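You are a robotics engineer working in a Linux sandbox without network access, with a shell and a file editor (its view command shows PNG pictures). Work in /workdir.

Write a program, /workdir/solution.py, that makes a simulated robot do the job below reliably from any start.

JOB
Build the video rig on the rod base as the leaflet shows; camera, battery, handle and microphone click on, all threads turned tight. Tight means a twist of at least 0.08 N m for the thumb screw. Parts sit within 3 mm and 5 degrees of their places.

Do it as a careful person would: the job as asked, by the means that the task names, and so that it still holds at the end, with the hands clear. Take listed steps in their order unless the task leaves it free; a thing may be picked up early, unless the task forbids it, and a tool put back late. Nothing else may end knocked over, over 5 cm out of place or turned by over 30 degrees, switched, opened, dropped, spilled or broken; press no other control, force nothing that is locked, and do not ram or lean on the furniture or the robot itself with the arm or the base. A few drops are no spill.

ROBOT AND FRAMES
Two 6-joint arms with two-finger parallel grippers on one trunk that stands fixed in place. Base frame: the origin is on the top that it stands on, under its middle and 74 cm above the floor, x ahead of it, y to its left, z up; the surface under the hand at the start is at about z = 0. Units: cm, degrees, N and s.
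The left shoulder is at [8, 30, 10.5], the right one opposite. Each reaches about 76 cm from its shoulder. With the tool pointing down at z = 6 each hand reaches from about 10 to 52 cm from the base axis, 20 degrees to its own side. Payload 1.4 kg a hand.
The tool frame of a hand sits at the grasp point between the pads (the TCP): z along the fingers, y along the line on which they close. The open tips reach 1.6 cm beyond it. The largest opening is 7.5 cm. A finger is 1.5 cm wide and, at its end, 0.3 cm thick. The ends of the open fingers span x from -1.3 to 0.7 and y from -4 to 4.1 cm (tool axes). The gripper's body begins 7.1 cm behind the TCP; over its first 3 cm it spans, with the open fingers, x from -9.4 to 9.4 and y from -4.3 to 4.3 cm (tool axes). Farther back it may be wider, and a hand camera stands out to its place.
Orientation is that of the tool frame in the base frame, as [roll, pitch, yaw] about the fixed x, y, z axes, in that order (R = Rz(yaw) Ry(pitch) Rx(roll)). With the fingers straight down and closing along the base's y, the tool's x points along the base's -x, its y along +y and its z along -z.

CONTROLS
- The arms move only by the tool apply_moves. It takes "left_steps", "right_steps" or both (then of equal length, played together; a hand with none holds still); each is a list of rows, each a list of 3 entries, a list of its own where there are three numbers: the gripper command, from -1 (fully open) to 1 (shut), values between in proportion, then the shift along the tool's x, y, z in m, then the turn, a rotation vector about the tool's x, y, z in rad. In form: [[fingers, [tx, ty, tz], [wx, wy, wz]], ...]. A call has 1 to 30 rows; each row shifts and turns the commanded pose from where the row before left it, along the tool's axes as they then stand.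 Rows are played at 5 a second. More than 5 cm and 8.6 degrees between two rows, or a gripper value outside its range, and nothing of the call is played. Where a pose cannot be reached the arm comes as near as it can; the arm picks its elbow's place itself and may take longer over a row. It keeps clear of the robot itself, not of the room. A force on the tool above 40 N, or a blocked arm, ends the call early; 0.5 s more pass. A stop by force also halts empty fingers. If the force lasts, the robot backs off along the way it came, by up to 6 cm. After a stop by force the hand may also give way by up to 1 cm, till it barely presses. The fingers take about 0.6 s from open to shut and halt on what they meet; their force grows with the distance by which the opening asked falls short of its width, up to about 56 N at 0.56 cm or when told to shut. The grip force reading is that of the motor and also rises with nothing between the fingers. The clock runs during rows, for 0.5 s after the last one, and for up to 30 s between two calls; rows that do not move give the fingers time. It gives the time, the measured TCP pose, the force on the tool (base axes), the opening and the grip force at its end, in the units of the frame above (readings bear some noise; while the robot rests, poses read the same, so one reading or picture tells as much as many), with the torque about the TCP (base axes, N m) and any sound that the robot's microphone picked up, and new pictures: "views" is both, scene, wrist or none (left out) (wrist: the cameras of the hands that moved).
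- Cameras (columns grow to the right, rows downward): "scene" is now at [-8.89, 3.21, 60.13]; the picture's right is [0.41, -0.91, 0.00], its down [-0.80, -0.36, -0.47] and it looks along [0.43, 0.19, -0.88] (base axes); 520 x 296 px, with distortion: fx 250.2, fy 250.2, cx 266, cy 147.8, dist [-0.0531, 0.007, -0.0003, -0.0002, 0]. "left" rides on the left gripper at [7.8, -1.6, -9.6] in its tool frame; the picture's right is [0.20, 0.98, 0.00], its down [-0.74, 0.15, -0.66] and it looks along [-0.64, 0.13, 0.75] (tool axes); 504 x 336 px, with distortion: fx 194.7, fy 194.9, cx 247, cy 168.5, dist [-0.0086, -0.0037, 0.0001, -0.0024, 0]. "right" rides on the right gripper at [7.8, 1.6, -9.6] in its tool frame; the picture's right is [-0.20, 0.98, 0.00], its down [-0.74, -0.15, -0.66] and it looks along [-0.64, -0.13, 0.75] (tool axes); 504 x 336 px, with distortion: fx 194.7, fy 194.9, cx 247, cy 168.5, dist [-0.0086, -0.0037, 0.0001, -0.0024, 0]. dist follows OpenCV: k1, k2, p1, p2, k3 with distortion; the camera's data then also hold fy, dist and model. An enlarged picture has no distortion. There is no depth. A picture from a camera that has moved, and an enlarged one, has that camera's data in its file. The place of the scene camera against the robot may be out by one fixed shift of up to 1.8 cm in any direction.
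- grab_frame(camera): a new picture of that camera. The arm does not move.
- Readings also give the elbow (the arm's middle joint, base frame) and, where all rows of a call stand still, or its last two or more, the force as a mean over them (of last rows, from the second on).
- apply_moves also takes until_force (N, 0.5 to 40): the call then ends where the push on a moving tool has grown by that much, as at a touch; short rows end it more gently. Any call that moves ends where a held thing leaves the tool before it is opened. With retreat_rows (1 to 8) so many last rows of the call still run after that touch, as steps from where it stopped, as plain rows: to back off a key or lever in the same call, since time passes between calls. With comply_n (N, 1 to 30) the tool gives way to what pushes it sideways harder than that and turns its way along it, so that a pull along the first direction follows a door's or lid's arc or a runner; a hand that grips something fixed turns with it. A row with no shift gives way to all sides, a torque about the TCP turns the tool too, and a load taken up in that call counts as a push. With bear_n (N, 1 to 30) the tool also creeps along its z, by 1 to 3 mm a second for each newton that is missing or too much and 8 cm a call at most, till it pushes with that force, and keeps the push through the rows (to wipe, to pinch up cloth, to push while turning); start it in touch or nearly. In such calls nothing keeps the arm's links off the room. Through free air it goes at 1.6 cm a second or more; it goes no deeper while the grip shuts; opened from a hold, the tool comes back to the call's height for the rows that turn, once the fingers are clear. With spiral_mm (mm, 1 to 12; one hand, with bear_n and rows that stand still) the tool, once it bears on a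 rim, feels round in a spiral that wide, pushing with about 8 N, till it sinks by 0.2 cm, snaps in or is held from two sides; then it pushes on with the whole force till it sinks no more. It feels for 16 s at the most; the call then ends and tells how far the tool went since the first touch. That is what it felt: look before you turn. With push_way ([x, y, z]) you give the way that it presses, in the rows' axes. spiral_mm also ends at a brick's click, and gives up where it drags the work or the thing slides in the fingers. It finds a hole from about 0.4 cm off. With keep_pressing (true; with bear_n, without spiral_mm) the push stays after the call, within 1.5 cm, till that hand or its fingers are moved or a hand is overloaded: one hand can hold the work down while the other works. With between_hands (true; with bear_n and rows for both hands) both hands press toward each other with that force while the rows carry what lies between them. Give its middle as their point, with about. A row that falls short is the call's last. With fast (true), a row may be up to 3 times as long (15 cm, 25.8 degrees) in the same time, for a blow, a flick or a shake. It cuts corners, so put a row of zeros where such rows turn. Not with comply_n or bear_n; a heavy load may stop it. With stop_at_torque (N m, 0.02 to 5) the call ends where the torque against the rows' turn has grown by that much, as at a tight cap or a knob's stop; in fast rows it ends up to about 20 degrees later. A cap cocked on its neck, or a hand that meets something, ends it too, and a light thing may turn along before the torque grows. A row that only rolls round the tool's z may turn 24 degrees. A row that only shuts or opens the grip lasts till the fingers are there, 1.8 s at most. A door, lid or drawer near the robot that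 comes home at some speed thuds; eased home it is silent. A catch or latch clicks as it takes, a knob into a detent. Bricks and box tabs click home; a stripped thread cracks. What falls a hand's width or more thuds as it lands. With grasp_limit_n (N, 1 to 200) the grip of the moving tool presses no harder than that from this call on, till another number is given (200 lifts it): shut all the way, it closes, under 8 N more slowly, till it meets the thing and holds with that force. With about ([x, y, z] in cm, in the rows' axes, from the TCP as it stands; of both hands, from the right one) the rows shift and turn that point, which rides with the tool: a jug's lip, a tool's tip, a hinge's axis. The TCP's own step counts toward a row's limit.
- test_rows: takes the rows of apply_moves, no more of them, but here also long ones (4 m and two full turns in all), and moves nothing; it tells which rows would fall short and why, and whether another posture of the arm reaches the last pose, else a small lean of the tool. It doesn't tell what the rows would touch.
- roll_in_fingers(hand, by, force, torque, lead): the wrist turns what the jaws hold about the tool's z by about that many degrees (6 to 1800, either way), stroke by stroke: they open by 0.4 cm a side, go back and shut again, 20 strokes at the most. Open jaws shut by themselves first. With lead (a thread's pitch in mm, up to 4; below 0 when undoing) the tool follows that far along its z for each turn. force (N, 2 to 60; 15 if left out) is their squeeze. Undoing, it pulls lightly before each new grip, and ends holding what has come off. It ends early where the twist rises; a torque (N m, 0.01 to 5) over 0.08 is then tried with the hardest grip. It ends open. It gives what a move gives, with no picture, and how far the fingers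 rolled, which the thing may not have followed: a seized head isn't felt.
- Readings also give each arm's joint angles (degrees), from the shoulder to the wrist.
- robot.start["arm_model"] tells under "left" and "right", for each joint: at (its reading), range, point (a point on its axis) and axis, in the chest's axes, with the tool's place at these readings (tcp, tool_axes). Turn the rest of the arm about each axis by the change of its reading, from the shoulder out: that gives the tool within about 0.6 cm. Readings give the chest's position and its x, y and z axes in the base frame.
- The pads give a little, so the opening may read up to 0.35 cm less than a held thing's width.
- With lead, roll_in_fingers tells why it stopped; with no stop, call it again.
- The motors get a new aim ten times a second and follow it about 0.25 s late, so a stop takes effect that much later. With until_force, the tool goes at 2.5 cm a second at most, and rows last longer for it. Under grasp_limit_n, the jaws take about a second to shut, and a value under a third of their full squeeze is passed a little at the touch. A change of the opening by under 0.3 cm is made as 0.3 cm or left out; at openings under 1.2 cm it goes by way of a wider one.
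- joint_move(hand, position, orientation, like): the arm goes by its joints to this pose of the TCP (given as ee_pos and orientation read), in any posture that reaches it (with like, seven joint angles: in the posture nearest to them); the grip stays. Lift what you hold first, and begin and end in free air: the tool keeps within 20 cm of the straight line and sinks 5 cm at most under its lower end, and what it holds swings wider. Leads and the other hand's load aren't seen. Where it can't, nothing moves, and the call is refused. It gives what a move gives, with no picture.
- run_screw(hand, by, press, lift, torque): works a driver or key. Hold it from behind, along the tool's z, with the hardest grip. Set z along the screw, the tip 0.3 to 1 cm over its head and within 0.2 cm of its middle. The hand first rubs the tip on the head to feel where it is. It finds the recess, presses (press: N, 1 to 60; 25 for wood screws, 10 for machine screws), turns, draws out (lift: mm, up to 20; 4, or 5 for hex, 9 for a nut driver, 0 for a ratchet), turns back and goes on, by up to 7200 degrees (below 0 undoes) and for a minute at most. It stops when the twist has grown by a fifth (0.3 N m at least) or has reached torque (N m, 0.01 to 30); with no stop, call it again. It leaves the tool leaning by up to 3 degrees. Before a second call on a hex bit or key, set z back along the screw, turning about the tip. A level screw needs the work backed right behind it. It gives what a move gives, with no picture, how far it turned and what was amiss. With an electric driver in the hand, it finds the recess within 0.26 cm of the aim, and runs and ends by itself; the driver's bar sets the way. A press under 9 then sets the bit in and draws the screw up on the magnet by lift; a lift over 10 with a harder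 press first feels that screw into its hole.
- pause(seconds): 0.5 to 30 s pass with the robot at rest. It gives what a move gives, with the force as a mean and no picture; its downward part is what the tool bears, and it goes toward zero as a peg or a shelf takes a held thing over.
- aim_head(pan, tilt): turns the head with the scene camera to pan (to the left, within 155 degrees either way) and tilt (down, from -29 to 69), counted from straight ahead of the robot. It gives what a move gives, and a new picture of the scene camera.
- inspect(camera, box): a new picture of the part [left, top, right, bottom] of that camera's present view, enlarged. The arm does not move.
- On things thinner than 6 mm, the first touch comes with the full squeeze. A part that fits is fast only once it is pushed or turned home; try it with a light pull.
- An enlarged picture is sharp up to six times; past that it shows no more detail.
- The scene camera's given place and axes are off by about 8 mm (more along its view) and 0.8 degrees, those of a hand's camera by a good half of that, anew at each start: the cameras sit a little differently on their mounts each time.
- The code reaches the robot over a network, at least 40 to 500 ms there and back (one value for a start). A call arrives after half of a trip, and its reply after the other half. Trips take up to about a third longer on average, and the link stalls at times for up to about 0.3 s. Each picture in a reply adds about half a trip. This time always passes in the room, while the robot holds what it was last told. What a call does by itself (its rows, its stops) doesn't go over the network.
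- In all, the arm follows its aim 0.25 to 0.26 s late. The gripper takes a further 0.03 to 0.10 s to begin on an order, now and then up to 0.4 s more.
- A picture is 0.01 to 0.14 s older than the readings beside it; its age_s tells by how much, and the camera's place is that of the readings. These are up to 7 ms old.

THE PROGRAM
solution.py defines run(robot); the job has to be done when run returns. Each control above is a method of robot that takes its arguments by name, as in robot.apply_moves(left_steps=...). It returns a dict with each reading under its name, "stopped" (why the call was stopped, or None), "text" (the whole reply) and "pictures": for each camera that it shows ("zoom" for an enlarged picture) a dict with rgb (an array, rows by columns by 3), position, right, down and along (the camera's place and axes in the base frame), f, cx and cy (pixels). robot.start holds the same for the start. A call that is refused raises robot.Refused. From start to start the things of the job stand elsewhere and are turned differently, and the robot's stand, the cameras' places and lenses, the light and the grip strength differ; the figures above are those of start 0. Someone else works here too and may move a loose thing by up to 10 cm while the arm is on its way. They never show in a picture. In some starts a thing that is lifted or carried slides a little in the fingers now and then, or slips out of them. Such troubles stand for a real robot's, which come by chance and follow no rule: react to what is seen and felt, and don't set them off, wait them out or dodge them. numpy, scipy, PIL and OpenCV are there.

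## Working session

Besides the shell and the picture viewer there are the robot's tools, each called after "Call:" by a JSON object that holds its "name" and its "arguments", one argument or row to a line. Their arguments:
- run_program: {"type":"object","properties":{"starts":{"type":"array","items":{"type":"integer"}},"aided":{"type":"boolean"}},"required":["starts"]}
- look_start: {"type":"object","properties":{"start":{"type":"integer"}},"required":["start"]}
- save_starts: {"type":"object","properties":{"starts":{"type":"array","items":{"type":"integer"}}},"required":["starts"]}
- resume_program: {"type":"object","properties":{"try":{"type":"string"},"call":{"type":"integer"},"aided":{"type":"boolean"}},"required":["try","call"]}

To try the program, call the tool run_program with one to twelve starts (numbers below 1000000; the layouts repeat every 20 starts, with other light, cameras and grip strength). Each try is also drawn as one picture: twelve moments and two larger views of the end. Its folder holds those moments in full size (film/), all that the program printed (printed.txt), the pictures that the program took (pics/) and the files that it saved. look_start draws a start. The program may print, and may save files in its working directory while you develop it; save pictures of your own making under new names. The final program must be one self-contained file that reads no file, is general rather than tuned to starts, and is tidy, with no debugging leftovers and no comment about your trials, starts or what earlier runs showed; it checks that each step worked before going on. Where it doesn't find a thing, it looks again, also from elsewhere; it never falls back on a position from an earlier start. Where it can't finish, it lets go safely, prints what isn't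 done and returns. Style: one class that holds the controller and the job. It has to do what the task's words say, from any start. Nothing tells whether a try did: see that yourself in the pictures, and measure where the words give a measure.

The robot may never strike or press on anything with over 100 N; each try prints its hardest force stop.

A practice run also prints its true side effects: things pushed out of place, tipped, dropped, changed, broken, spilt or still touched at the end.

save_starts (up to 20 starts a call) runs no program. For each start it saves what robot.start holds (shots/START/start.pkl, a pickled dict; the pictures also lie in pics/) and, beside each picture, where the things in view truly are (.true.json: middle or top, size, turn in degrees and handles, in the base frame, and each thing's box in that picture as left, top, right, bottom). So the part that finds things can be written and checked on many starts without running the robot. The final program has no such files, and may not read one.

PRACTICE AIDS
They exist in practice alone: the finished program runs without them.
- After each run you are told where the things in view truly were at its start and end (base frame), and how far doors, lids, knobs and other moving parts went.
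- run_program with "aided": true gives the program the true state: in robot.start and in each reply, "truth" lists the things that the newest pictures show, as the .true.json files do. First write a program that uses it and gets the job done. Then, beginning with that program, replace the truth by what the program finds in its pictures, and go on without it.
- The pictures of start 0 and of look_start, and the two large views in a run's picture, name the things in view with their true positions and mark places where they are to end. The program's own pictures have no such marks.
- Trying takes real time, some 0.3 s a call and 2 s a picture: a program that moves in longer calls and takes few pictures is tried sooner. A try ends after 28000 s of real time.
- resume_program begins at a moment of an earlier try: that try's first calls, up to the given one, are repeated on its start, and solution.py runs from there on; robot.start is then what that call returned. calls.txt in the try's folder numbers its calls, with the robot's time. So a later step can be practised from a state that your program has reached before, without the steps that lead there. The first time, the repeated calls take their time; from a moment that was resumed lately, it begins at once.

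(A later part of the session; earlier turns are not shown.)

```bash
cd /workdir; cat src/e_move.py src/f_plan.py
```

```text
    # ------------------------------------------------------------ moving

    def obstacles(self, skip=()):
        fixed = [(self.stand, self.values["stand"]), (self.keep_out, np.eye(4)), (self.furniture, np.eye(4))]
        return fixed + [(kind.model, self.pose(name)) for name, kind in self.parts.items() if name not in skip]

    def room(self, hand, joints, opening, skip=(), load=None, cap=1.0, other_arm=True):
        """The least room around an arm, its hand and the points of its load, for each posture."""
        arm, arm_radii, tools = arm_balls(hand, joints)
        arm, tools = carry(self.values["stand"], arm), self.values["stand"] @ tools @ self.values[hand]
        middles, radii = hand_balls(hand, opening)
        points, radii = carry(tools, middles), radii + 0.12 * np.minimum(radii, 3)
        if load is not None:
            points, radii = np.concatenate([points, carry(tools, load)], 1), np.r_[radii, np.zeros(len(load))]
        coarse = (radii > 1) | (np.arange(len(radii)) % 8 == 0)
        between = np.linalg.norm(points[:, coarse, None] - arm[:, None, :10], axis=3)
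        least = (between - radii[coarse, None] - arm_radii[:10]).min((1, 2))
        points = np.concatenate([points, arm[:, 3:]], 1)
        radii = np.broadcast_to(np.r_[radii, arm_radii[3:] + 0.3], points.shape[:2])
        room = np.minimum(points[..., 2] - radii - floor_height(points) - self.headroom, cap)
        if other_arm:
            others, other_radii = self.balls(HANDS[hand == "left"])
            near = cdist(points.reshape(-1, 3), others[other_radii > 3]).min(1).reshape(room.shape) < 20
            room[near] = np.minimum(room[near], (cdist(points[near], others) - other_radii).min(1) - radii[near])
        for model, pose in self.obstacles([*skip, self.held(hand)] if other_arm else skip):
            near = np.sum((points - carry(pose, model.middle[None])[0]) ** 2, 2) < (model.radius + radii + cap) ** 2
            room[near] = np.minimum(room[near], gaps(model, carry(inverse(pose), points[near]), radii[near], cap))
        return np.minimum(room.min(1), least)

    def load(self, hand):
        name = self.held(hand)
        return None if name is None else carry(self.values[name], self.parts[name].hull)

    def route(self, hand, goal):
        """Postures that lead to a goal clear of everything; away from both ends the room has to widen."""
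        ends, load = np.array([self.joints(hand), goal]), self.load(hand)
        end_tools = skeleton(hand, ends)[2]
        lifted = np.vstack([solve_arm(hand, shifted(end_tools @ frame(-back * Z), up * Z))
                            for back, up in ((0, 3), (2.5, 0), (5, 0), (9, 0), (0, 7), (4, 4), (0, 12))]).clip(LOWER, UPPER)

        def room(joints):
            return self.room(hand, joints, self.opening(hand), (), load, self.margin + 0.1)
        allowed = np.minimum(0.7 * room(ends), room(ends) - 0.05)
        for widening, count, scatter in ((0.12, 250, 0.2), (0.05, 400, 0.35), (0.02, 600, 0.5)):
            def free(joints):
                distance, angle = apart(skeleton(hand, joints)[2][:, None], end_tools)
                return room(joints) >= np.minimum((allowed + widening * (distance + angle / 8)).min(1), self.margin)
            blend, height = self.rng.uniform(-0.15, 1.15, (count, 1)).clip(0, 1), self.rng.uniform(0, 1.2, (count, 1))
            nodes = ends[0] + blend * (ends[1] - ends[0])
            nodes = np.vstack([nodes + height * (raised(nodes) - nodes), np.repeat(lifted, count // 50, 0)])
            nodes = np.vstack([lifted, raised(ends), nodes + scatter * self.rng.standard_normal(nodes.shape)]).clip(LOWER, UPPER)
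            path = shortest_way(np.vstack([ends, nodes[free(nodes) & (leeway(nodes) > -6)]]), free)
            if path is not None:
                return path
        raise RuntimeError(f"no clear way for the {hand} arm")

    def rows(self, hand, path, lags):
        """Rows that aim the motors by some lags beyond true postures, and the motors' last aim."""
        motors = path - self.values[hand + " arm"]
        aims = motors - sag(hand, motors) + lags + BACKLASH * np.clip(2 * lags / FRICTION_LAG, -1, 1)
        tools = skeleton(hand, np.vstack([self.motors[hand] + self.lag[hand], aims]))[2]
        steps = to_twist(inverse(tools[:-1]) @ tools[1:])
        return [[self.grip[hand], (step[:3] / 100).tolist(), step[3:].tolist()] for step in steps], aims[-1]

    def play(self, hand, rows, aim, **options):
        """Play rows and keep track of how far the motors trail their aim; tells whether a twist ended them."""
        stopped = self.note(self.robot.apply_moves(**{hand + "_steps": rows}, **options))["stopped"]
        self.lag[hand] = np.zeros(6) if stopped else aim - self.motors[hand]
        if stopped and "torque grew" not in stopped:
            raise RuntimeError(f"the {hand} arm was stopped: {stopped}")
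        return bool(stopped)

    def drive(self, hand, path):
        """Go through postures in free air, where each joint that runs trails by its friction."""
        for piece in np.array_split(path, -(-len(path) // 30)):
            before, anchor, lags = self.motors[hand], self.joints(hand), [self.lag[hand].clip(-FRICTION_LAG, FRICTION_LAG)]
            for joints in piece:
                moving = np.abs(joints - anchor) > np.radians(0.03)
                lags.append(np.where(moving, np.sign(joints - anchor) * FRICTION_LAG, lags[-1]))
                anchor = np.where(moving, joints, anchor)
            self.play(hand, *self.rows(hand, piece, np.array(lags[1:])))
            ran = np.abs(self.motors[hand] - before) > np.radians(0.15)
            self.lag[hand] = np.where(ran, lags[-1], self.lag[hand].clip(-1.5 * FRICTION_LAG, 1.5 * FRICTION_LAG))

    def shake(self, hand, path, strength=2.5, fading=9):
        """Go through postures with a tremble that frees the joints of friction and fades at the end."""
        points, axes, tool = skeleton(hand, path[-1])
        signs = np.array(list(itertools.product((1, -1), repeat=6))) * FRICTION_LAG
        pattern = signs[np.linalg.norm(signs @ np.cross(axes, tool[:3, 3] + 2 * tool[:3, 2] - points), axis=1)[:32].argmin()]
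        path = np.vstack([path] + fading * [path[-1]])
        left = np.arange(len(path))[::-1]
        lags = strength * np.outer(np.minimum(left / fading, 1) * (-1) ** left, pattern)
        for piece in np.array_split(np.arange(len(path)), -(-len(path) // 30)):
            self.play(hand, *self.rows(hand, path[piece], lags[piece]))

    def glide(self, hand, postures):
        """Go through postures by the joints, easing in and out of each leg."""
        path = []
        for a, b in zip(postures, postures[1:]):
            tools = skeleton(hand, np.linspace(a, b, 21))[2]
            distance, angle = apart(tools[:-1], tools[1:])
            shares = np.linspace(0, 1, int(20 * 1.5 * max(distance.max() / 4, angle.max() / 7)) + 3)[1:, None]
            path += list(a + (3 * shares ** 2 - 2 * shares ** 3) * (b - a))
        self.drive(hand, np.array(path))

    def travel(self, hand, joints):
        """Go to a posture through free air, with the other arm out of the way."""
        if self.held(HANDS[hand == "left"]) is None:
            self.park(HANDS[hand == "left"])
        self.glide(hand, self.route(hand, joints))

    def park(self, hand):
        if np.abs(self.joints(hand) - parked(hand)).max() > 0.2:
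            self.glide(hand, self.route(hand, parked(hand)))

    def line(self, hand, tool, step, lean=0.0):
        """Postures along the straight way to a pose of the tool."""
        now = self.pose(hand)
        distance, angle = apart(now, tool)
        shares = np.sin(np.linspace(0, np.pi / 2, int(1.5 * max(distance, angle / 4) / step) + 3)[1:, None])
        path = self.joints_for(hand, now @ from_twist(shares * to_twist(inverse(now) @ tool)), lean)
        if leeway(path).min() < -4:
            raise RuntimeError(f"out of the {hand} arm's reach")
        return path

    def slide(self, hand, tool, step=0.8, lean=0.0):
        self.drive(hand, self.line(hand, tool, step, lean))

    def within_reach(self, hand, tool, lean):
        return self.values["stand"] @ skeleton(hand, self.joints_for(hand, tool, lean))[2] @ self.values[hand]

    def settle(self, hand, tool, tolerance, points=np.zeros((1, 3)), loose=np.zeros(3)):
        """Shake the arm in free air till these points of the tool are in place, less exactly along one way."""
        if max(np.divide(apart(self.pose(hand), tool), (1.5, 3))) > 1:
            self.slide(hand, tool)
        for _ in range(3):
            self.shake(hand, self.joints_for(hand, tool[None]))
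            self.lag[hand] = np.zeros(6)
            errors = carry(self.pose(hand), points) - carry(tool, points)
            if np.linalg.norm(errors - 0.7 * np.outer(errors @ loose, loose), axis=1).max() < tolerance:
                break

    def set_fingers(self, hand, opening, **options):
        self.grip[hand] = float(np.clip(1 - 2 * opening / WIDEST, -1, 1))
        self.play(hand, [[self.grip[hand], [0, 0, 0], [0, 0, 0]]], self.motors[hand] + self.lag[hand], **options)

    def peer(self, hand, point, reach, toward=None, avoid=()):
        """Bring a hand's camera to look at a point from about this far, and give the posture."""
        yaw, lean, side = np.radians(corners(np.arange(-180, 180, 15), np.arange(-45, 61, 15), (-25, 0, 25))).T
        tools = frame(axes=turn(2, yaw) @ turn(1, np.pi - lean) @ turn(0, side))
        mount = self.values[hand + " camera"]
        gaze = unit(mount[:3, 2] - 0.3 * mount[:3, 1])
        tools[:, :3, 3] = point - tools[:, :3, :3] @ (mount[:3, 3] + reach * gaze)
        joints = self.joints_for(hand, tools)
        tools, joints = tools[leeway(joints) > 3], joints[leeway(joints) > 3]
        costs = 4 * np.linalg.norm(tools[:, :3, :3] @ gaze - (-Z if toward is None else unit(toward)), axis=1)
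        costs += 0.3 * np.linalg.norm(joints - self.joints(hand), axis=1)
        for other in avoid:
            costs += 6 * np.exp(-np.linalg.norm(joints - other, axis=1))
        costs[self.room(hand, joints, self.opening(hand), (), self.load(hand), 5.0) < self.margin + 0.5] = np.inf
        if not np.isfinite(costs).any():
            return None
        self.travel(hand, joints[costs.argmin()])
        return joints[costs.argmin()]

    def calibrate(self, hand):
        """Learn the arm's errors from looks at the rod base in different postures."""
        used, seen = [], 0
        for point, reach in (((2, 6, 3), 32), ((0, 0, 3), 27), ((6, 8, 2), 26), ((0, -3, 3), 25), ((0, 5, 3), 24),
                             ((3, 3, 3), 30), ((5, 0, 3), 28), ((0, 0, 3), 34)):
            joints = self.peer(hand, np.array(point) + 3 * SIDE[hand] * Y, reach, None, used)
            if joints is None:
                continue
            used.append(joints)
            view = self.take(hand)
            if self.observe(view, "bench", 0.55, 1 if seen else 4):
                seen += 1
                self.observe(view, hand, 0.6, 2)
                self.learn_board(view)
                if seen == 5:
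                    return
        if seen < 2:
            raise RuntimeError(f"the {hand} hand's camera did not find the rod base")

    # ------------------------------------------------------------ planning

    def price(self, kind, place, grasps):
        """What each hand, spin and grasp costs at a place, going by the arms' reach and the room over the table."""
        tools = place.pose @ kind.spins[:, None] @ grasps.poses
        place.reach, place.room = np.full((2, 2) + tools.shape[:2], np.inf)
        place.checked = False
        for side, hand in enumerate(HANDS):
            spins, which = np.nonzero(tools[..., 2, 2] < place.steepness)
            left = np.full(len(spins), np.inf)
            for back, way, lean in ((0, 0, place.lean), (APPROACH, 0, 2 * place.lean), (0, 1, 2 * place.lean)):
                at = shifted(tools[spins, which] @ frame(-back * Z), way * place.way)
                left = np.minimum(left, leeway(self.joints_for(hand, at, lean)))
                spins, which, left = spins[left > 0], which[left > 0], left[left > 0]
            short = -leeway(self.joints_for(hand, tools[spins, which])).clip(max=0)
            middles, radii = hand_balls(hand, kind.opening(grasps.widths[which]))
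            points = carry(tools[spins, which], middles)
            place.room[side, spins, which] = np.min(points[..., 2] - radii - floor_height(points), 1, initial=0.5)
            place.reach[side, spins, which] = 3 / (left + 3) + 0.5 * (1 + tools[spins, which, 2, 2]) + 0.15 * short + place.cost

    def check_room(self, name, place, grasps, skip):
        """Measure how close the arm comes to all other things at a place."""
        place.checked = True
        for side, hand in enumerate(HANDS):
            spins, which = np.nonzero(np.isfinite(place_costs(place)[side]))
            for first in range(0, len(spins), 60):
                some = spins[first:first + 60], which[first:first + 60]
                tools, widths = place.pose @ self.parts[name].spins[some[0]] @ grasps.poses[some[1]], grasps.widths[some[1]]
                poses = [tools @ frame(-back * APPROACH * Z) for back in (0, 0.4, 1)]
                poses += [shifted(tools, share * place.way) for share in (0.5, 1)]
                openings = np.concatenate(3 * [self.parts[name].opening(widths)] + 2 * [widths])
                room = self.room(hand, self.joints_for(hand, np.vstack(poses), 2 * place.lean), openings, [name, *skip], None, 0.5, False)
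                place.room[side][some] = room.reshape(5, -1).min(0)

    def crowding(self, kind, pose, obstacles, cap):
        """The room between a part at a pose and each obstacle, up to a cap."""
        points = carry(pose, kind.hull)
        return np.array([gaps(model, carry(inverse(at), points), np.zeros(len(points)), cap).min()
                         if np.linalg.norm(carry(at, model.middle[None]) - points[0]) < model.radius + 2 * kind.model.radius + cap
                         else cap for model, at in obstacles])

    def free_places(self, name, final=False):
        """Places on the board and the table, away from the rig, where a part could be set down."""
        kind, obstacles = self.parts[name], self.obstacles([name]) + [(self.building_room, self.pose("base"))]
        spots = corners(np.arange(-17, 19, 1.5), np.arange(-33, 47, 1.5), 0)
        radius = min(kind.model.radius, 4.5)
        spots = spots[floor_height(spots, 0.6 * radius + 1) == floor_height(spots, -0.6 * radius - 1)]
        room = np.min([gaps(model, carry(inverse(pose), spots + 1.5 * Z), np.zeros(len(spots)), 12) for model, pose in obstacles], 0)
        if final:
            room[np.linalg.norm(spots - self.pose(name)[:3, 3], axis=1) < 8] = 0
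        places = []
        while room.max() > radius + 1 and len(places) < 300:
            spot = spots[room.argmax()]
            room[np.linalg.norm(spots - spot, axis=1) < 8] = 0
            for down, yaw in itertools.product(kind.rests, np.radians(np.arange(0, 360, 30))):
                axes = turn(2, yaw) @ Rotation.align_vectors([-Z], [down])[0].as_matrix()
                position = (spot - axes @ kind.model.middle) * [1, 1, 0] + (floor_height(spot) - lowest(kind.model, axes)) * Z
                points = carry(frame(position, axes), kind.hull)
                low = points[points[:, 2] < floor_height(spot) + 1.1]
                level = all((floor_height(low, rim) == floor_height(spot)).all() for rim in (0.7, -0.7))
                if level and self.crowding(kind, frame(position, axes), obstacles, 1.5).min() >= 1.5:
                    places.append(make_place(frame(position, axes), final=final, cost=kind.unsteady * (down @ Z < -0.9)))
        return places

    def seats(self, name):
        """The part's holders that are free."""
        return [make_place(seat, Z, SEAT_DEPTHS[PARTS[name]]) for seat in SEATS.get(PARTS[name], [])
                if self.crowding(self.parts[name], seat, self.obstacles([name])[3:], 0.5).min(initial=1) >= 0.5]

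    def plan(self, name, goals, skip=()):
        """The cheapest moves that bring a part to one of its goals, with a new grasp on the way where needed."""
        kind, holder = self.parts[name], self.parents[name]
        grasps = SimpleNamespace(poses=kind.grasps, widths=kind.widths, costs=kind.costs + self.mishaps.get(name, 0), pairs={})
        if holder in HANDS:
            grasps.poses = np.vstack([kind.grasps, inverse(self.values[name])[None]])
            grasps.widths, grasps.costs = np.r_[kind.widths, self.opening(holder)], np.r_[grasps.costs, 9]
        start = make_place(self.pose(name), Z, 2.0, lean=8)
        self.price(kind, start, grasps)
        if holder in HANDS:
            start.reach[:], start.room[:], start.checked = np.inf, 0.5, True
            start.reach[HANDS.index(holder), 0, -1] = -9
        places, best = [start], None
        for more in (lambda: goals + self.seats(name), lambda: self.free_places(name)):
            for place in more():
                self.price(kind, place, grasps)
                places.append(place)
            best = self.cheapest(name, places, grasps, skip)
            if best and best[-1].total < REGRASP * (min(len(best), 2) + 2) or np.isinf(place_costs(start)).all():
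                break
        return best

    def cheapest(self, name, places, grasps, skip):
        """The best chain of moves from the first place to a final one; room is checked only where it leads.

        The graph's nodes are the places and then the holds: each grasp in the left hand, then in the right.
        """
        spins, count, size = self.parts[name].spins, len(places), len(grasps.poses)
        final = np.flatnonzero([place.final for place in places])
        costs = np.array([place_costs(place).min(1).ravel() for place in places])
        taking = np.tile(grasps.costs, 2) + REGRASP
        while len(final):
            at, hold = np.nonzero(np.isfinite(costs))
            back = at > 0
            graph = csr_matrix((np.r_[costs[at, hold] + taking[hold], costs[at, hold][back]],
                                (np.r_[at, count + hold[back]], np.r_[count + hold, at[back]])), (count + 2 * size,) * 2)
            so_far, before = dijkstra(graph, indices=0, return_predecessors=True)
            to_go, after, _ = dijkstra(graph.T, indices=final, return_predecessors=True, min_only=True)
            passing = self.best_handover(name, grasps, so_far[count:], (to_go[count:] + taking), to_go[0])
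            if passing is None and np.isinf(to_go[0]):
                break
            chain = [0] if passing is None else [count + passing.giving, count + passing.taking]
            while before[chain[0]] >= 0:
                chain.insert(0, before[chain[0]])
            while after[chain[-1]] >= 0:
                chain.append(after[chain[-1]])
            unchecked = [node for node in chain if node < count and not places[node].checked]
            for node in unchecked:
                self.check_room(name, places[node], grasps, skip)
                costs[node] = place_costs(places[node]).min(1).ravel()
            if unchecked:
                continue
            moves = []
            for origin, hold, end in zip(chain, chain[1:], chain[2:]):
                if hold >= count:
                    side, which = divmod(hold - count, size)
                    spin = [spins[place_costs(places[node])[side, :, which].argmin()] if node < count else passing.spin
                            for node in (origin, end)]
                    moves.append(SimpleNamespace(hand=HANDS[side], which=which, grasp=spin[0] @ grasps.poses[which],
                                                 width=grasps.widths[which], to=places[end] if end < count else None,
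                                                 turn=spin[1] @ inverse(spin[0]), total=passing.total if passing else to_go[0]))
            return moves
        return None

    def best_handover(self, name, grasps, so_far, to_go, bound):
        """The cheapest way to pass a part from hand to hand, if it beats a bound."""
        spins, size = self.parts[name].spins, len(grasps.poses)
        spins = spins[::max(1, len(spins) // 8)]
        offers = []
        for side in (0, 1):
            gives, takes = (first * size + np.argsort(costs[first * size:][:size])[:120]
                            for first, costs in ((side, so_far), (1 - side, to_go)))
            give, take, spin = (grid.ravel() for grid in np.meshgrid(gives, takes, np.arange(len(spins))))
            facing_each_other = np.einsum("ni,nij,nj->n", grasps.poses[give % size, :3, 2], spins[spin, :3, :3],
                                          grasps.poses[take % size, :3, 2])
            least = so_far[give] + to_go[take] + HANDOVER + 1.5 * (facing_each_other + 0.5).clip(0)
            offers.append(np.c_[least, give, take, spin][(facing_each_other < 0.5) & (least < bound)])
        offers, best = np.vstack(offers), None
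        for least, *key in offers[np.argsort(offers[:, 0])[:6000]]:
            if least > bound - 0.3:
                break
            give, take, spin = key = tuple(map(int, key))
            giver, a, b = HANDS[give // size], grasps.poses[give % size], spins[spin] @ grasps.poses[take % size]
            if key not in grasps.pairs:
                grasps.pairs[key] = [room_between(giver, a, b, self.parts[name].opening(grasps.widths[[give % size, take % size]])), None]
            room = grasps.pairs[key][0]
            total = least + 0.5 / min(room, 0.8) - 0.625 if room > 0.15 else np.inf
            if total < bound and grasps.pairs[key][1] is None:
                grasps.pairs[key][1] = self.meeting(name, giver, a, b) is not None
            if total < bound and grasps.pairs[key][1]:
                bound, best = total, SimpleNamespace(giving=give, taking=take, spin=spins[spin], total=total)
        return best

    def meeting(self, name, giver, giving, taking):
        """The giver's posture in which the other hand best comes at a part, given both grasps."""
        kind, hands = self.parts[name], (giver, HANDS[giver == "left"])
        rng = np.random.default_rng(0)
        axes = Rotation.random(8000, rng).as_matrix()
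        middles = carry(self.values["stand"], rng.uniform((17, -18, 12), (45, 18, 32), (len(axes), 3)))
        poses = frame(middles - axes @ kind.model.middle, axes)
        left, backs = np.full(len(poses), np.inf), frame(-np.outer((0, APPROACH, 2.2 * APPROACH), Z))
        for back, (hand, grasp) in itertools.product(backs, zip(hands, (giving, taking))):
            left = np.minimum(left, leeway(self.joints_for(hand, poses @ grasp @ back)))
            poses, left = poses[left > 3], left[left > 3]
        costs = 20 / (left + 5) + 0.04 * carry(poses, kind.model.middle[None])[:, 0, 2]
        costs += sum(2 * (np.abs(self.joints_for(hand, poses @ grasp)[:, 0]) - 0.9).clip(0) for hand, grasp in zip(hands, (giving, taking)))
        for pose in poses[np.argsort(costs)[:25]]:
            joints = [self.joints_for(hand, pose @ grasp @ backs) for hand, grasp in zip(hands, (giving, taking))]
            if room_between_arms(hands, joints) > 2 and all(
                    self.room(hand, at, WIDEST, [name], carry(inverse(grasp), kind.hull), 2.0, False).min() >= 2
                    for hand, at, grasp in zip(hands, joints, (giving, taking))):
                return joints[0][0]
        return None

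    def in_the_way(self, name, goal):
        """The loose parts that a part would run into on its way to a goal."""
        others = [other for other in self.loose() if other != name]
        room = [self.crowding(self.parts[name], shifted(goal.pose, share * goal.way),
                              [(self.model(other), self.pose(other)) for other in others], 1.0) for share in (0, 0.5, 1.1)]
        return [other for other, least in zip(others, np.min(room, 0)) if least < 0.6]

    def neighbours(self, name, goal):
        """The loose parts that are near a part or its goal, the nearest first."""
        others = [other for other in self.loose() if other != name]
        room = np.min([self.crowding(self.parts[name], pose, [(self.model(other), self.pose(other)) for other in others], 10)
                       for pose in (self.pose(name), goal.pose, shifted(goal.pose, goal.way))], 0)
        return [others[index] for index in np.argsort(room) if room[index] < 10]
```

```bash
cd /workdir; cat src/g_hands.py
```

```text
    # ------------------------------------------------------------ taking and leaving

    def regard(self, camera, name, carrier="bench", least=0.6):
        """Look closely at a part and at what is around it; tells whether the part was seen."""
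        view = self.take(camera, self.outline_of(name, 2.0), 6.0 if camera == "scene" else 3.0)
        self.observe_bench(view)
        if carrier in PARTS:
            self.observe(view, carrier)
        slips = (0.4, 6), (1.2, 15)
        if name in self.entered and self.entered[name].to.depth > 2:
            slips = [(0.1 + shift * np.abs(self.entered[name].to.out), 3) for shift, _ in slips]
        return self.observe(view, name, least, 2, slips) is not None

    def seize(self, name, move):
        """Close a hand on a part."""
        hand, kind = move.hand, self.parts[name]

        def tool(back):
            return self.pose(name) @ move.grasp @ frame(-back * Z)
        self.set_fingers(hand, kind.opening(move.width))
        self.travel(hand, self.joints_for(hand, tool(APPROACH), 16))
        for back in (2.0, 0.0):
            self.doubt(name, 0.1, 0.5)
            before = tool(0)
            if not self.regard(hand, name) or max(np.divide(apart(before, tool(0)), (1.5, 20))) > 1:
                raise RuntimeError(f"the {name} is not where it was")
            self.slide(hand, self.within_reach(hand, tool(back), 8), 0.6, 16)
        self.settle(hand, self.within_reach(hand, tool(0), 8), 0.1)
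        self.set_fingers(hand, 0, grasp_limit_n=200)
        if abs(self.opening(hand) + 0.1 - move.width) > 0.3 + 0.05 * move.width:
            self.set_fingers(hand, kind.opening(move.width))
            raise RuntimeError(f"the fingers did not close on the {name}")
        self.attach(name, hand)
        offset = to_twist(self.values[name] @ move.grasp) * [1, 0, 1, 0, 1, 0]
        self.add(name, hand, from_twist(offset) @ inverse(move.grasp), looseness(kind, np.eye(4), 0.12, 2.5))

    def pick(self, name, move):
        """Take a part from where it lies or from the other hand."""
        giver = self.parents[name]
        self.seize(name, move)
        if giver in HANDS:
            self.set_fingers(giver, self.parts[name].opening(self.opening(giver) + 0.1))
            self.withdraw(giver)
        else:
            self.slide(move.hand, shifted(self.pose(move.hand), 3.5 * Z), 0.6, 16)

    def withdraw(self, hand):
        self.slide(hand, self.pose(hand) @ frame(-APPROACH * Z), 0.8, 16)

    def hand_over(self, name, move):
        """Hold a part out and take it with the other hand."""
        giver = self.parents[name]
        self.travel(giver, self.meeting(name, giver, inverse(self.values[name]), move.grasp))
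        self.doubt(name, 0.15, 2.5)
        for camera in (giver, "scene"):
            self.regard(camera, name)
        self.pick(name, move)

    def tool_at(self, name, move, gap):
        """The tool's pose that holds a part so many cm short of its place."""
        place = move.to
        return shifted(self.pose(place.carrier) @ place.offset @ move.turn, gap * place.out) @ inverse(self.values[name])

    def gap(self, name, move):
        """How many cm a part is short of its place."""
        place = move.to
        error = self.pose(name) - self.pose(place.carrier) @ place.offset @ move.turn
        return error[:3] @ np.r_[self.model(name).middle, 1] @ place.out

    def review(self, name, hand, carrier="bench"):
        """Look at a part and its place with both cameras; tells whether the part was seen."""
        self.observe_bench(self.take(hand))
        return any([self.regard(camera, name, carrier) for camera in (hand, "scene")])

    def line_up(self, name, move, gap, tolerance, aside=np.zeros(3)):
        """Bring the front of a held part right before its opening."""
        points = self.parts[name].model.points
        ahead = points @ (move.to.out @ self.pose(name)[:3, :3])
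        self.settle(move.hand, shifted(self.tool_at(name, move, move.to.depth + gap), aside), tolerance,
                    carry(self.values[name], points[ahead < ahead.min() + 0.3]), move.to.out)

    def enter(self, name, move):
        """Ease the front of a held part into its opening; where it catches, look again and try beside that."""
        hand, place = move.hand, move.to
        first = unit(np.cross(place.out, X))
        for radius, angle in zip((0, 0, 0) + 6 * (0.13,), np.radians(np.arange(9) * 120 + np.arange(9) // 6 * 60)):
            aside = radius * (np.cos(angle) * first + np.sin(angle) * np.cross(place.out, first))
            self.line_up(name, move, 0.35, 0.06, aside)
            if self.advance(name, move, place.depth - 0.65, 0.2, aside) < place.depth - min(0.3, place.depth / 4):
                return
            self.relax(hand)
            self.doubt(name, 0.05, 1.5)
            self.review(name, move.hand, move.to.carrier)
            self.slide(hand, self.tool_at(name, move, place.depth + 0.5), 0.4)
        raise RuntimeError(f"the {name} did not go in")

    def relax(self, hand):
        """Take the aim back to where the arm is, so that it no longer pushes."""
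        lags = np.linspace(self.lag[hand], np.zeros(6), int(np.abs(self.lag[hand]).sum() / 0.05) + 3)[1:31]
        self.play(hand, *self.rows(hand, np.array(len(lags) * [self.joints(hand)]), lags))

    def put(self, name, move):
        """Set a held part down at a place, or fit it there."""
        self.present(name, move)
        if move.to.depth:
            self.enter(name, move)
        if move.to.step:
            self.entered[name] = move
        self.finish(name, move)
        self.leave(name, move)

    def finish(self, name, move, allowance=0.0):
        """Take a part that has entered its place the rest of the way."""
        hand, kind = move.hand, PARTS[name]
        if kind == "screw" and move.to.step:
            return self.screw_in(name, move)
        if move.to.depth > 2:
            self.deepen(name, move)
        if kind in ("support", "hood") and move.to.step:
            aim = allowance
            for _ in range(5):
                self.advance(name, move, aim, 0.4)
                self.doubt(name, 0.03, 0.3)
                self.regard(hand, name)
                if abs(self.gap(name, move) - allowance) < 0.07:
                    break
                aim = np.clip(aim - self.gap(name, move) + allowance, allowance - 1, allowance + 1)
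        else:
            self.advance(name, move, -0.8 if kind == "rod" and move.to.step else -0.3 if move.to.depth else -0.45, 0.5)

    def deepen(self, name, move):
        """Feed a part in bit by bit; where it sticks, ease off and see how it lies."""
        if PARTS[name] in ("green", "orange"):
            self.set_fingers(move.hand, 0, grasp_limit_n=6)
        for _ in range(12):
            aim = max(self.gap(name, move) - 1.3, 0)
            if self.advance(name, move, aim, 0.4) > aim + 0.6:
                self.relax(move.hand)
                self.doubt(name, 0.1, 2.0)
                self.review(name, move.hand, move.to.carrier)
                self.advance(name, move, min(self.gap(name, move) + 0.5, move.to.depth - 0.6), 0.3)
            elif aim < 0.4:
                return
        raise RuntimeError(f"the {name} sticks")

    def screw_in(self, name, move):
        """Run a thumb screw down stroke by stroke, then have its twist measured."""
        hand, kind = move.hand, self.parts[name]
        turns = frame(axes=turn(2, np.radians(np.arange(0, 360, 7.5))) @ turn(1, np.pi))
        for stroke in range(30):
            seat = (self.pose("base") @ move.to.offset)[:3, 3]
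            middle = seat * [1, 1, 0] + (self.pose(name)[2, 3] + 1.85) * Z
            postures = self.joints_for(hand, shifted(turns, middle))
            order = np.argsort(postures[:, 5])
            free = (leeway(postures[order]) > 3) & (self.room(hand, postures[order], 3.0, [name]) > 0.3)
            now = np.abs(postures[order, 5] - self.joints(hand)[5]).argmin()
            free[now] = True
            order = order[free & (np.cumsum(~free) == np.cumsum(~free)[now])][:30]
            self.drive(hand, postures[order][postures[order, 5] <= self.joints(hand)[5] + 0.07][::-1])
            self.set_fingers(hand, 0, grasp_limit_n=20)
            path = self.joints_for(hand, shifted(turns[order], middle - np.outer(np.linspace(0.1, 0.25, len(order)), Z)))
            resisted = self.play(hand, *self.rows(hand, path, np.sign(np.gradient(path, axis=0)) * FRICTION_LAG), stop_at_torque=0.1)
            resisted = resisted or self.lag[hand][5] > np.radians(1)
            if stroke == 0:
                self.add(name, "base", shifted(move.to.offset, (middle - seat - 1.85) * Z), looseness(kind, np.eye(4), 0.05, 2))
            self.set_fingers(hand, 3.0)
            self.doubt(name, (0.02, 0.02, 0.1), 0.5)
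            if not self.regard(hand, name):
                raise RuntimeError(f"the {name} is not in its hole")
            if self.gap(name, move) < (0.15 if resisted else 0) and self.tighten(hand, postures[order]):
                return self.fastened.add(name)
        raise RuntimeError(f"the {name} did not come tight")

    def tighten(self, hand, postures):
        """Tells whether the twist rose well above what counts as tight."""
        now = np.abs(postures[:, 5] - self.joints(hand)[5]).argmin()
        self.drive(hand, postures[np.linspace(now, len(postures) // 3, abs(now - len(postures) // 3) + 1).astype(int)])
        self.settle(hand, self.values["stand"] @ skeleton(hand, postures[len(postures) // 3])[2] @ self.values[hand], 0.1)
        reply = self.note(self.robot.roll_in_fingers(hand=hand, by=120, force=15, torque=0.14, lead=0.8))
        self.lag[hand] = np.zeros(6)
        self.set_fingers(hand, 3.0, grasp_limit_n=200)
        return "rose to the torque" in (reply["stopped"] or "")

    def present(self, name, move):
        hand, place = move.hand, move.to
        self.travel(hand, self.joints_for(hand, self.tool_at(name, move, place.depth + 1.5)))
        self.doubt(name, 0.15, 2.5)
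        self.review(name, move.hand, move.to.carrier)
        self.line_up(name, move, 0.7, 1.0)
        self.review(name, move.hand, move.to.carrier)

    def leave(self, name, move):
        """Let go of a part at its place and see where it has come to rest."""
        hand, place, kind = move.hand, move.to, self.parts[name]
        if self.held(hand):
            self.relax(hand)
            pose = shifted(place.offset @ move.turn, self.gap(name, move) * place.out)
            play = (0.04 + 0.2 * np.abs(place.out), 0.7) if place.depth > 2 else (0.15, 2.5)
            self.add(name, place.carrier, pose, looseness(kind, pose, *play))
            self.set_fingers(hand, 0, grasp_limit_n=3)
            self.set_fingers(hand, kind.opening(move.width))
        self.withdraw(hand)
        if not self.review(name, move.hand, move.to.carrier):
            raise RuntimeError(f"the {name} did not stay where it was put")

    def advance(self, name, move, gap, step, aside=np.zeros(3)):
        """Ease a held part toward its place, and give the gap that is left."""
        self.shake(move.hand, self.line(move.hand, shifted(self.tool_at(name, move, gap), aside), step), 1.4, 5)
        return self.gap(name, move)

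    def goal(self, step):
        kind, carrier, at, way = STEPS[step]
        return make_place(self.pose(carrier) @ frame(at), unit(way), np.linalg.norm(way), final=True, carrier=carrier,
                          offset=frame(at), step=step, steepness=-0.999 if kind == "screw" else 0.5)

    def pressing_pose(self, name, spot, opening, tried):
        """The hand and the tool's pose that press on a spot with the least bending of the arm."""
        yaw, lean, side = np.radians(corners(np.arange(-180, 180, 15), np.arange(-45, 46, 5), np.arange(-45, 46, 5))).T
        axes = turn(2, yaw) @ turn(1, np.pi - lean) @ turn(0, side)
        if opening:
            axes = axes[np.abs(axes[:, :, 1] @ self.pose(name)[:3, 0]) > 0.995]
        tools, offers = frame(spot - axes @ FINGERTIP, axes), []
        for hand in HANDS:
            joints, above = self.joints_for(hand, tools), self.joints_for(hand, shifted(tools, 2.5 * Z))
            lags = lags_for(hand, joints, FINGERTIP, -30 * Z)
            costs = np.degrees(np.abs(lags).max(1)) + 40 * (1 + axes[:, 2, 2])
            costs += 2 * np.linalg.norm(above - self.joints(hand), axis=1) + 30 * tried.count(hand)
            order = np.argsort(costs)
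            order = order[np.min([leeway(at[order]) for at in (joints, above, joints + lags)], 0) > 0.5][:150]
            if len(order):
                clear = ((self.room(hand, joints[order], opening, [name], None, 1.0, False) > 0.6)
                         & (self.room(hand, self.joints_for(hand, shifted(tools[order], 0.4 * Z)), opening, (), None, 1.0, False) > 0.1))
                offers += [(costs[index], hand, tools[index]) for index in order[clear][:1]]
        if not offers:
            raise RuntimeError(f"no way to press on the {name}")
        return min(offers, key=lambda offer: offer[0])[1:]

    def click(self, name, tried):
        """Press a part straight down with the fingertips, harder and harder, till it is heard to snap."""
        point, opening = PRESS_POINTS[name]
        hand, tool = self.pressing_pose(name, carry(self.pose(name), np.array([point]))[0], opening, tried)
        tried.append(hand)
        held_at = inverse(self.pose(name)) @ tool
        self.travel(hand, self.joints_for(hand, shifted(tool, 2.5 * Z)))
        self.set_fingers(hand, opening, grasp_limit_n=200)
        self.review(name, hand)
        tool = self.pose(name) @ held_at
        self.settle(hand, shifted(tool, 0.6 * Z), 0.1, FINGERTIP[None], Z)
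        self.shake(hand, self.line(hand, shifted(tool, -0.8 * Z), 0.3), 1.4, 5)
        posture, touch, force = self.joints(hand), self.pose(hand), 4
        while name not in self.fastened and force < 34 and np.linalg.norm((self.pose(hand) - touch)[:2, 3]) < 1.0:
            self.push(hand, posture, np.r_[np.linspace(force, force + 5, 4), 2 * [force + 5]])
            force += 5
        self.push(hand, posture, np.linspace(force, 0, 8))
        self.slide(hand, shifted(self.pose(hand), 2.5 * Z), 0.6, 16)
        self.doubt(name, 0.15, 1.0)
        self.review(name, hand)

    def push(self, hand, posture, forces):
        lags = np.outer(forces, lags_for(hand, posture, FINGERTIP, -Z))
        lags *= np.minimum(1, np.where(lags > 0, UPPER - posture, posture - LOWER).clip(0.01) / np.abs(lags).clip(1e-6)).min(1)[:, None]
        self.play(hand, *self.rows(hand, np.array(len(forces) * [posture]), lags))
```

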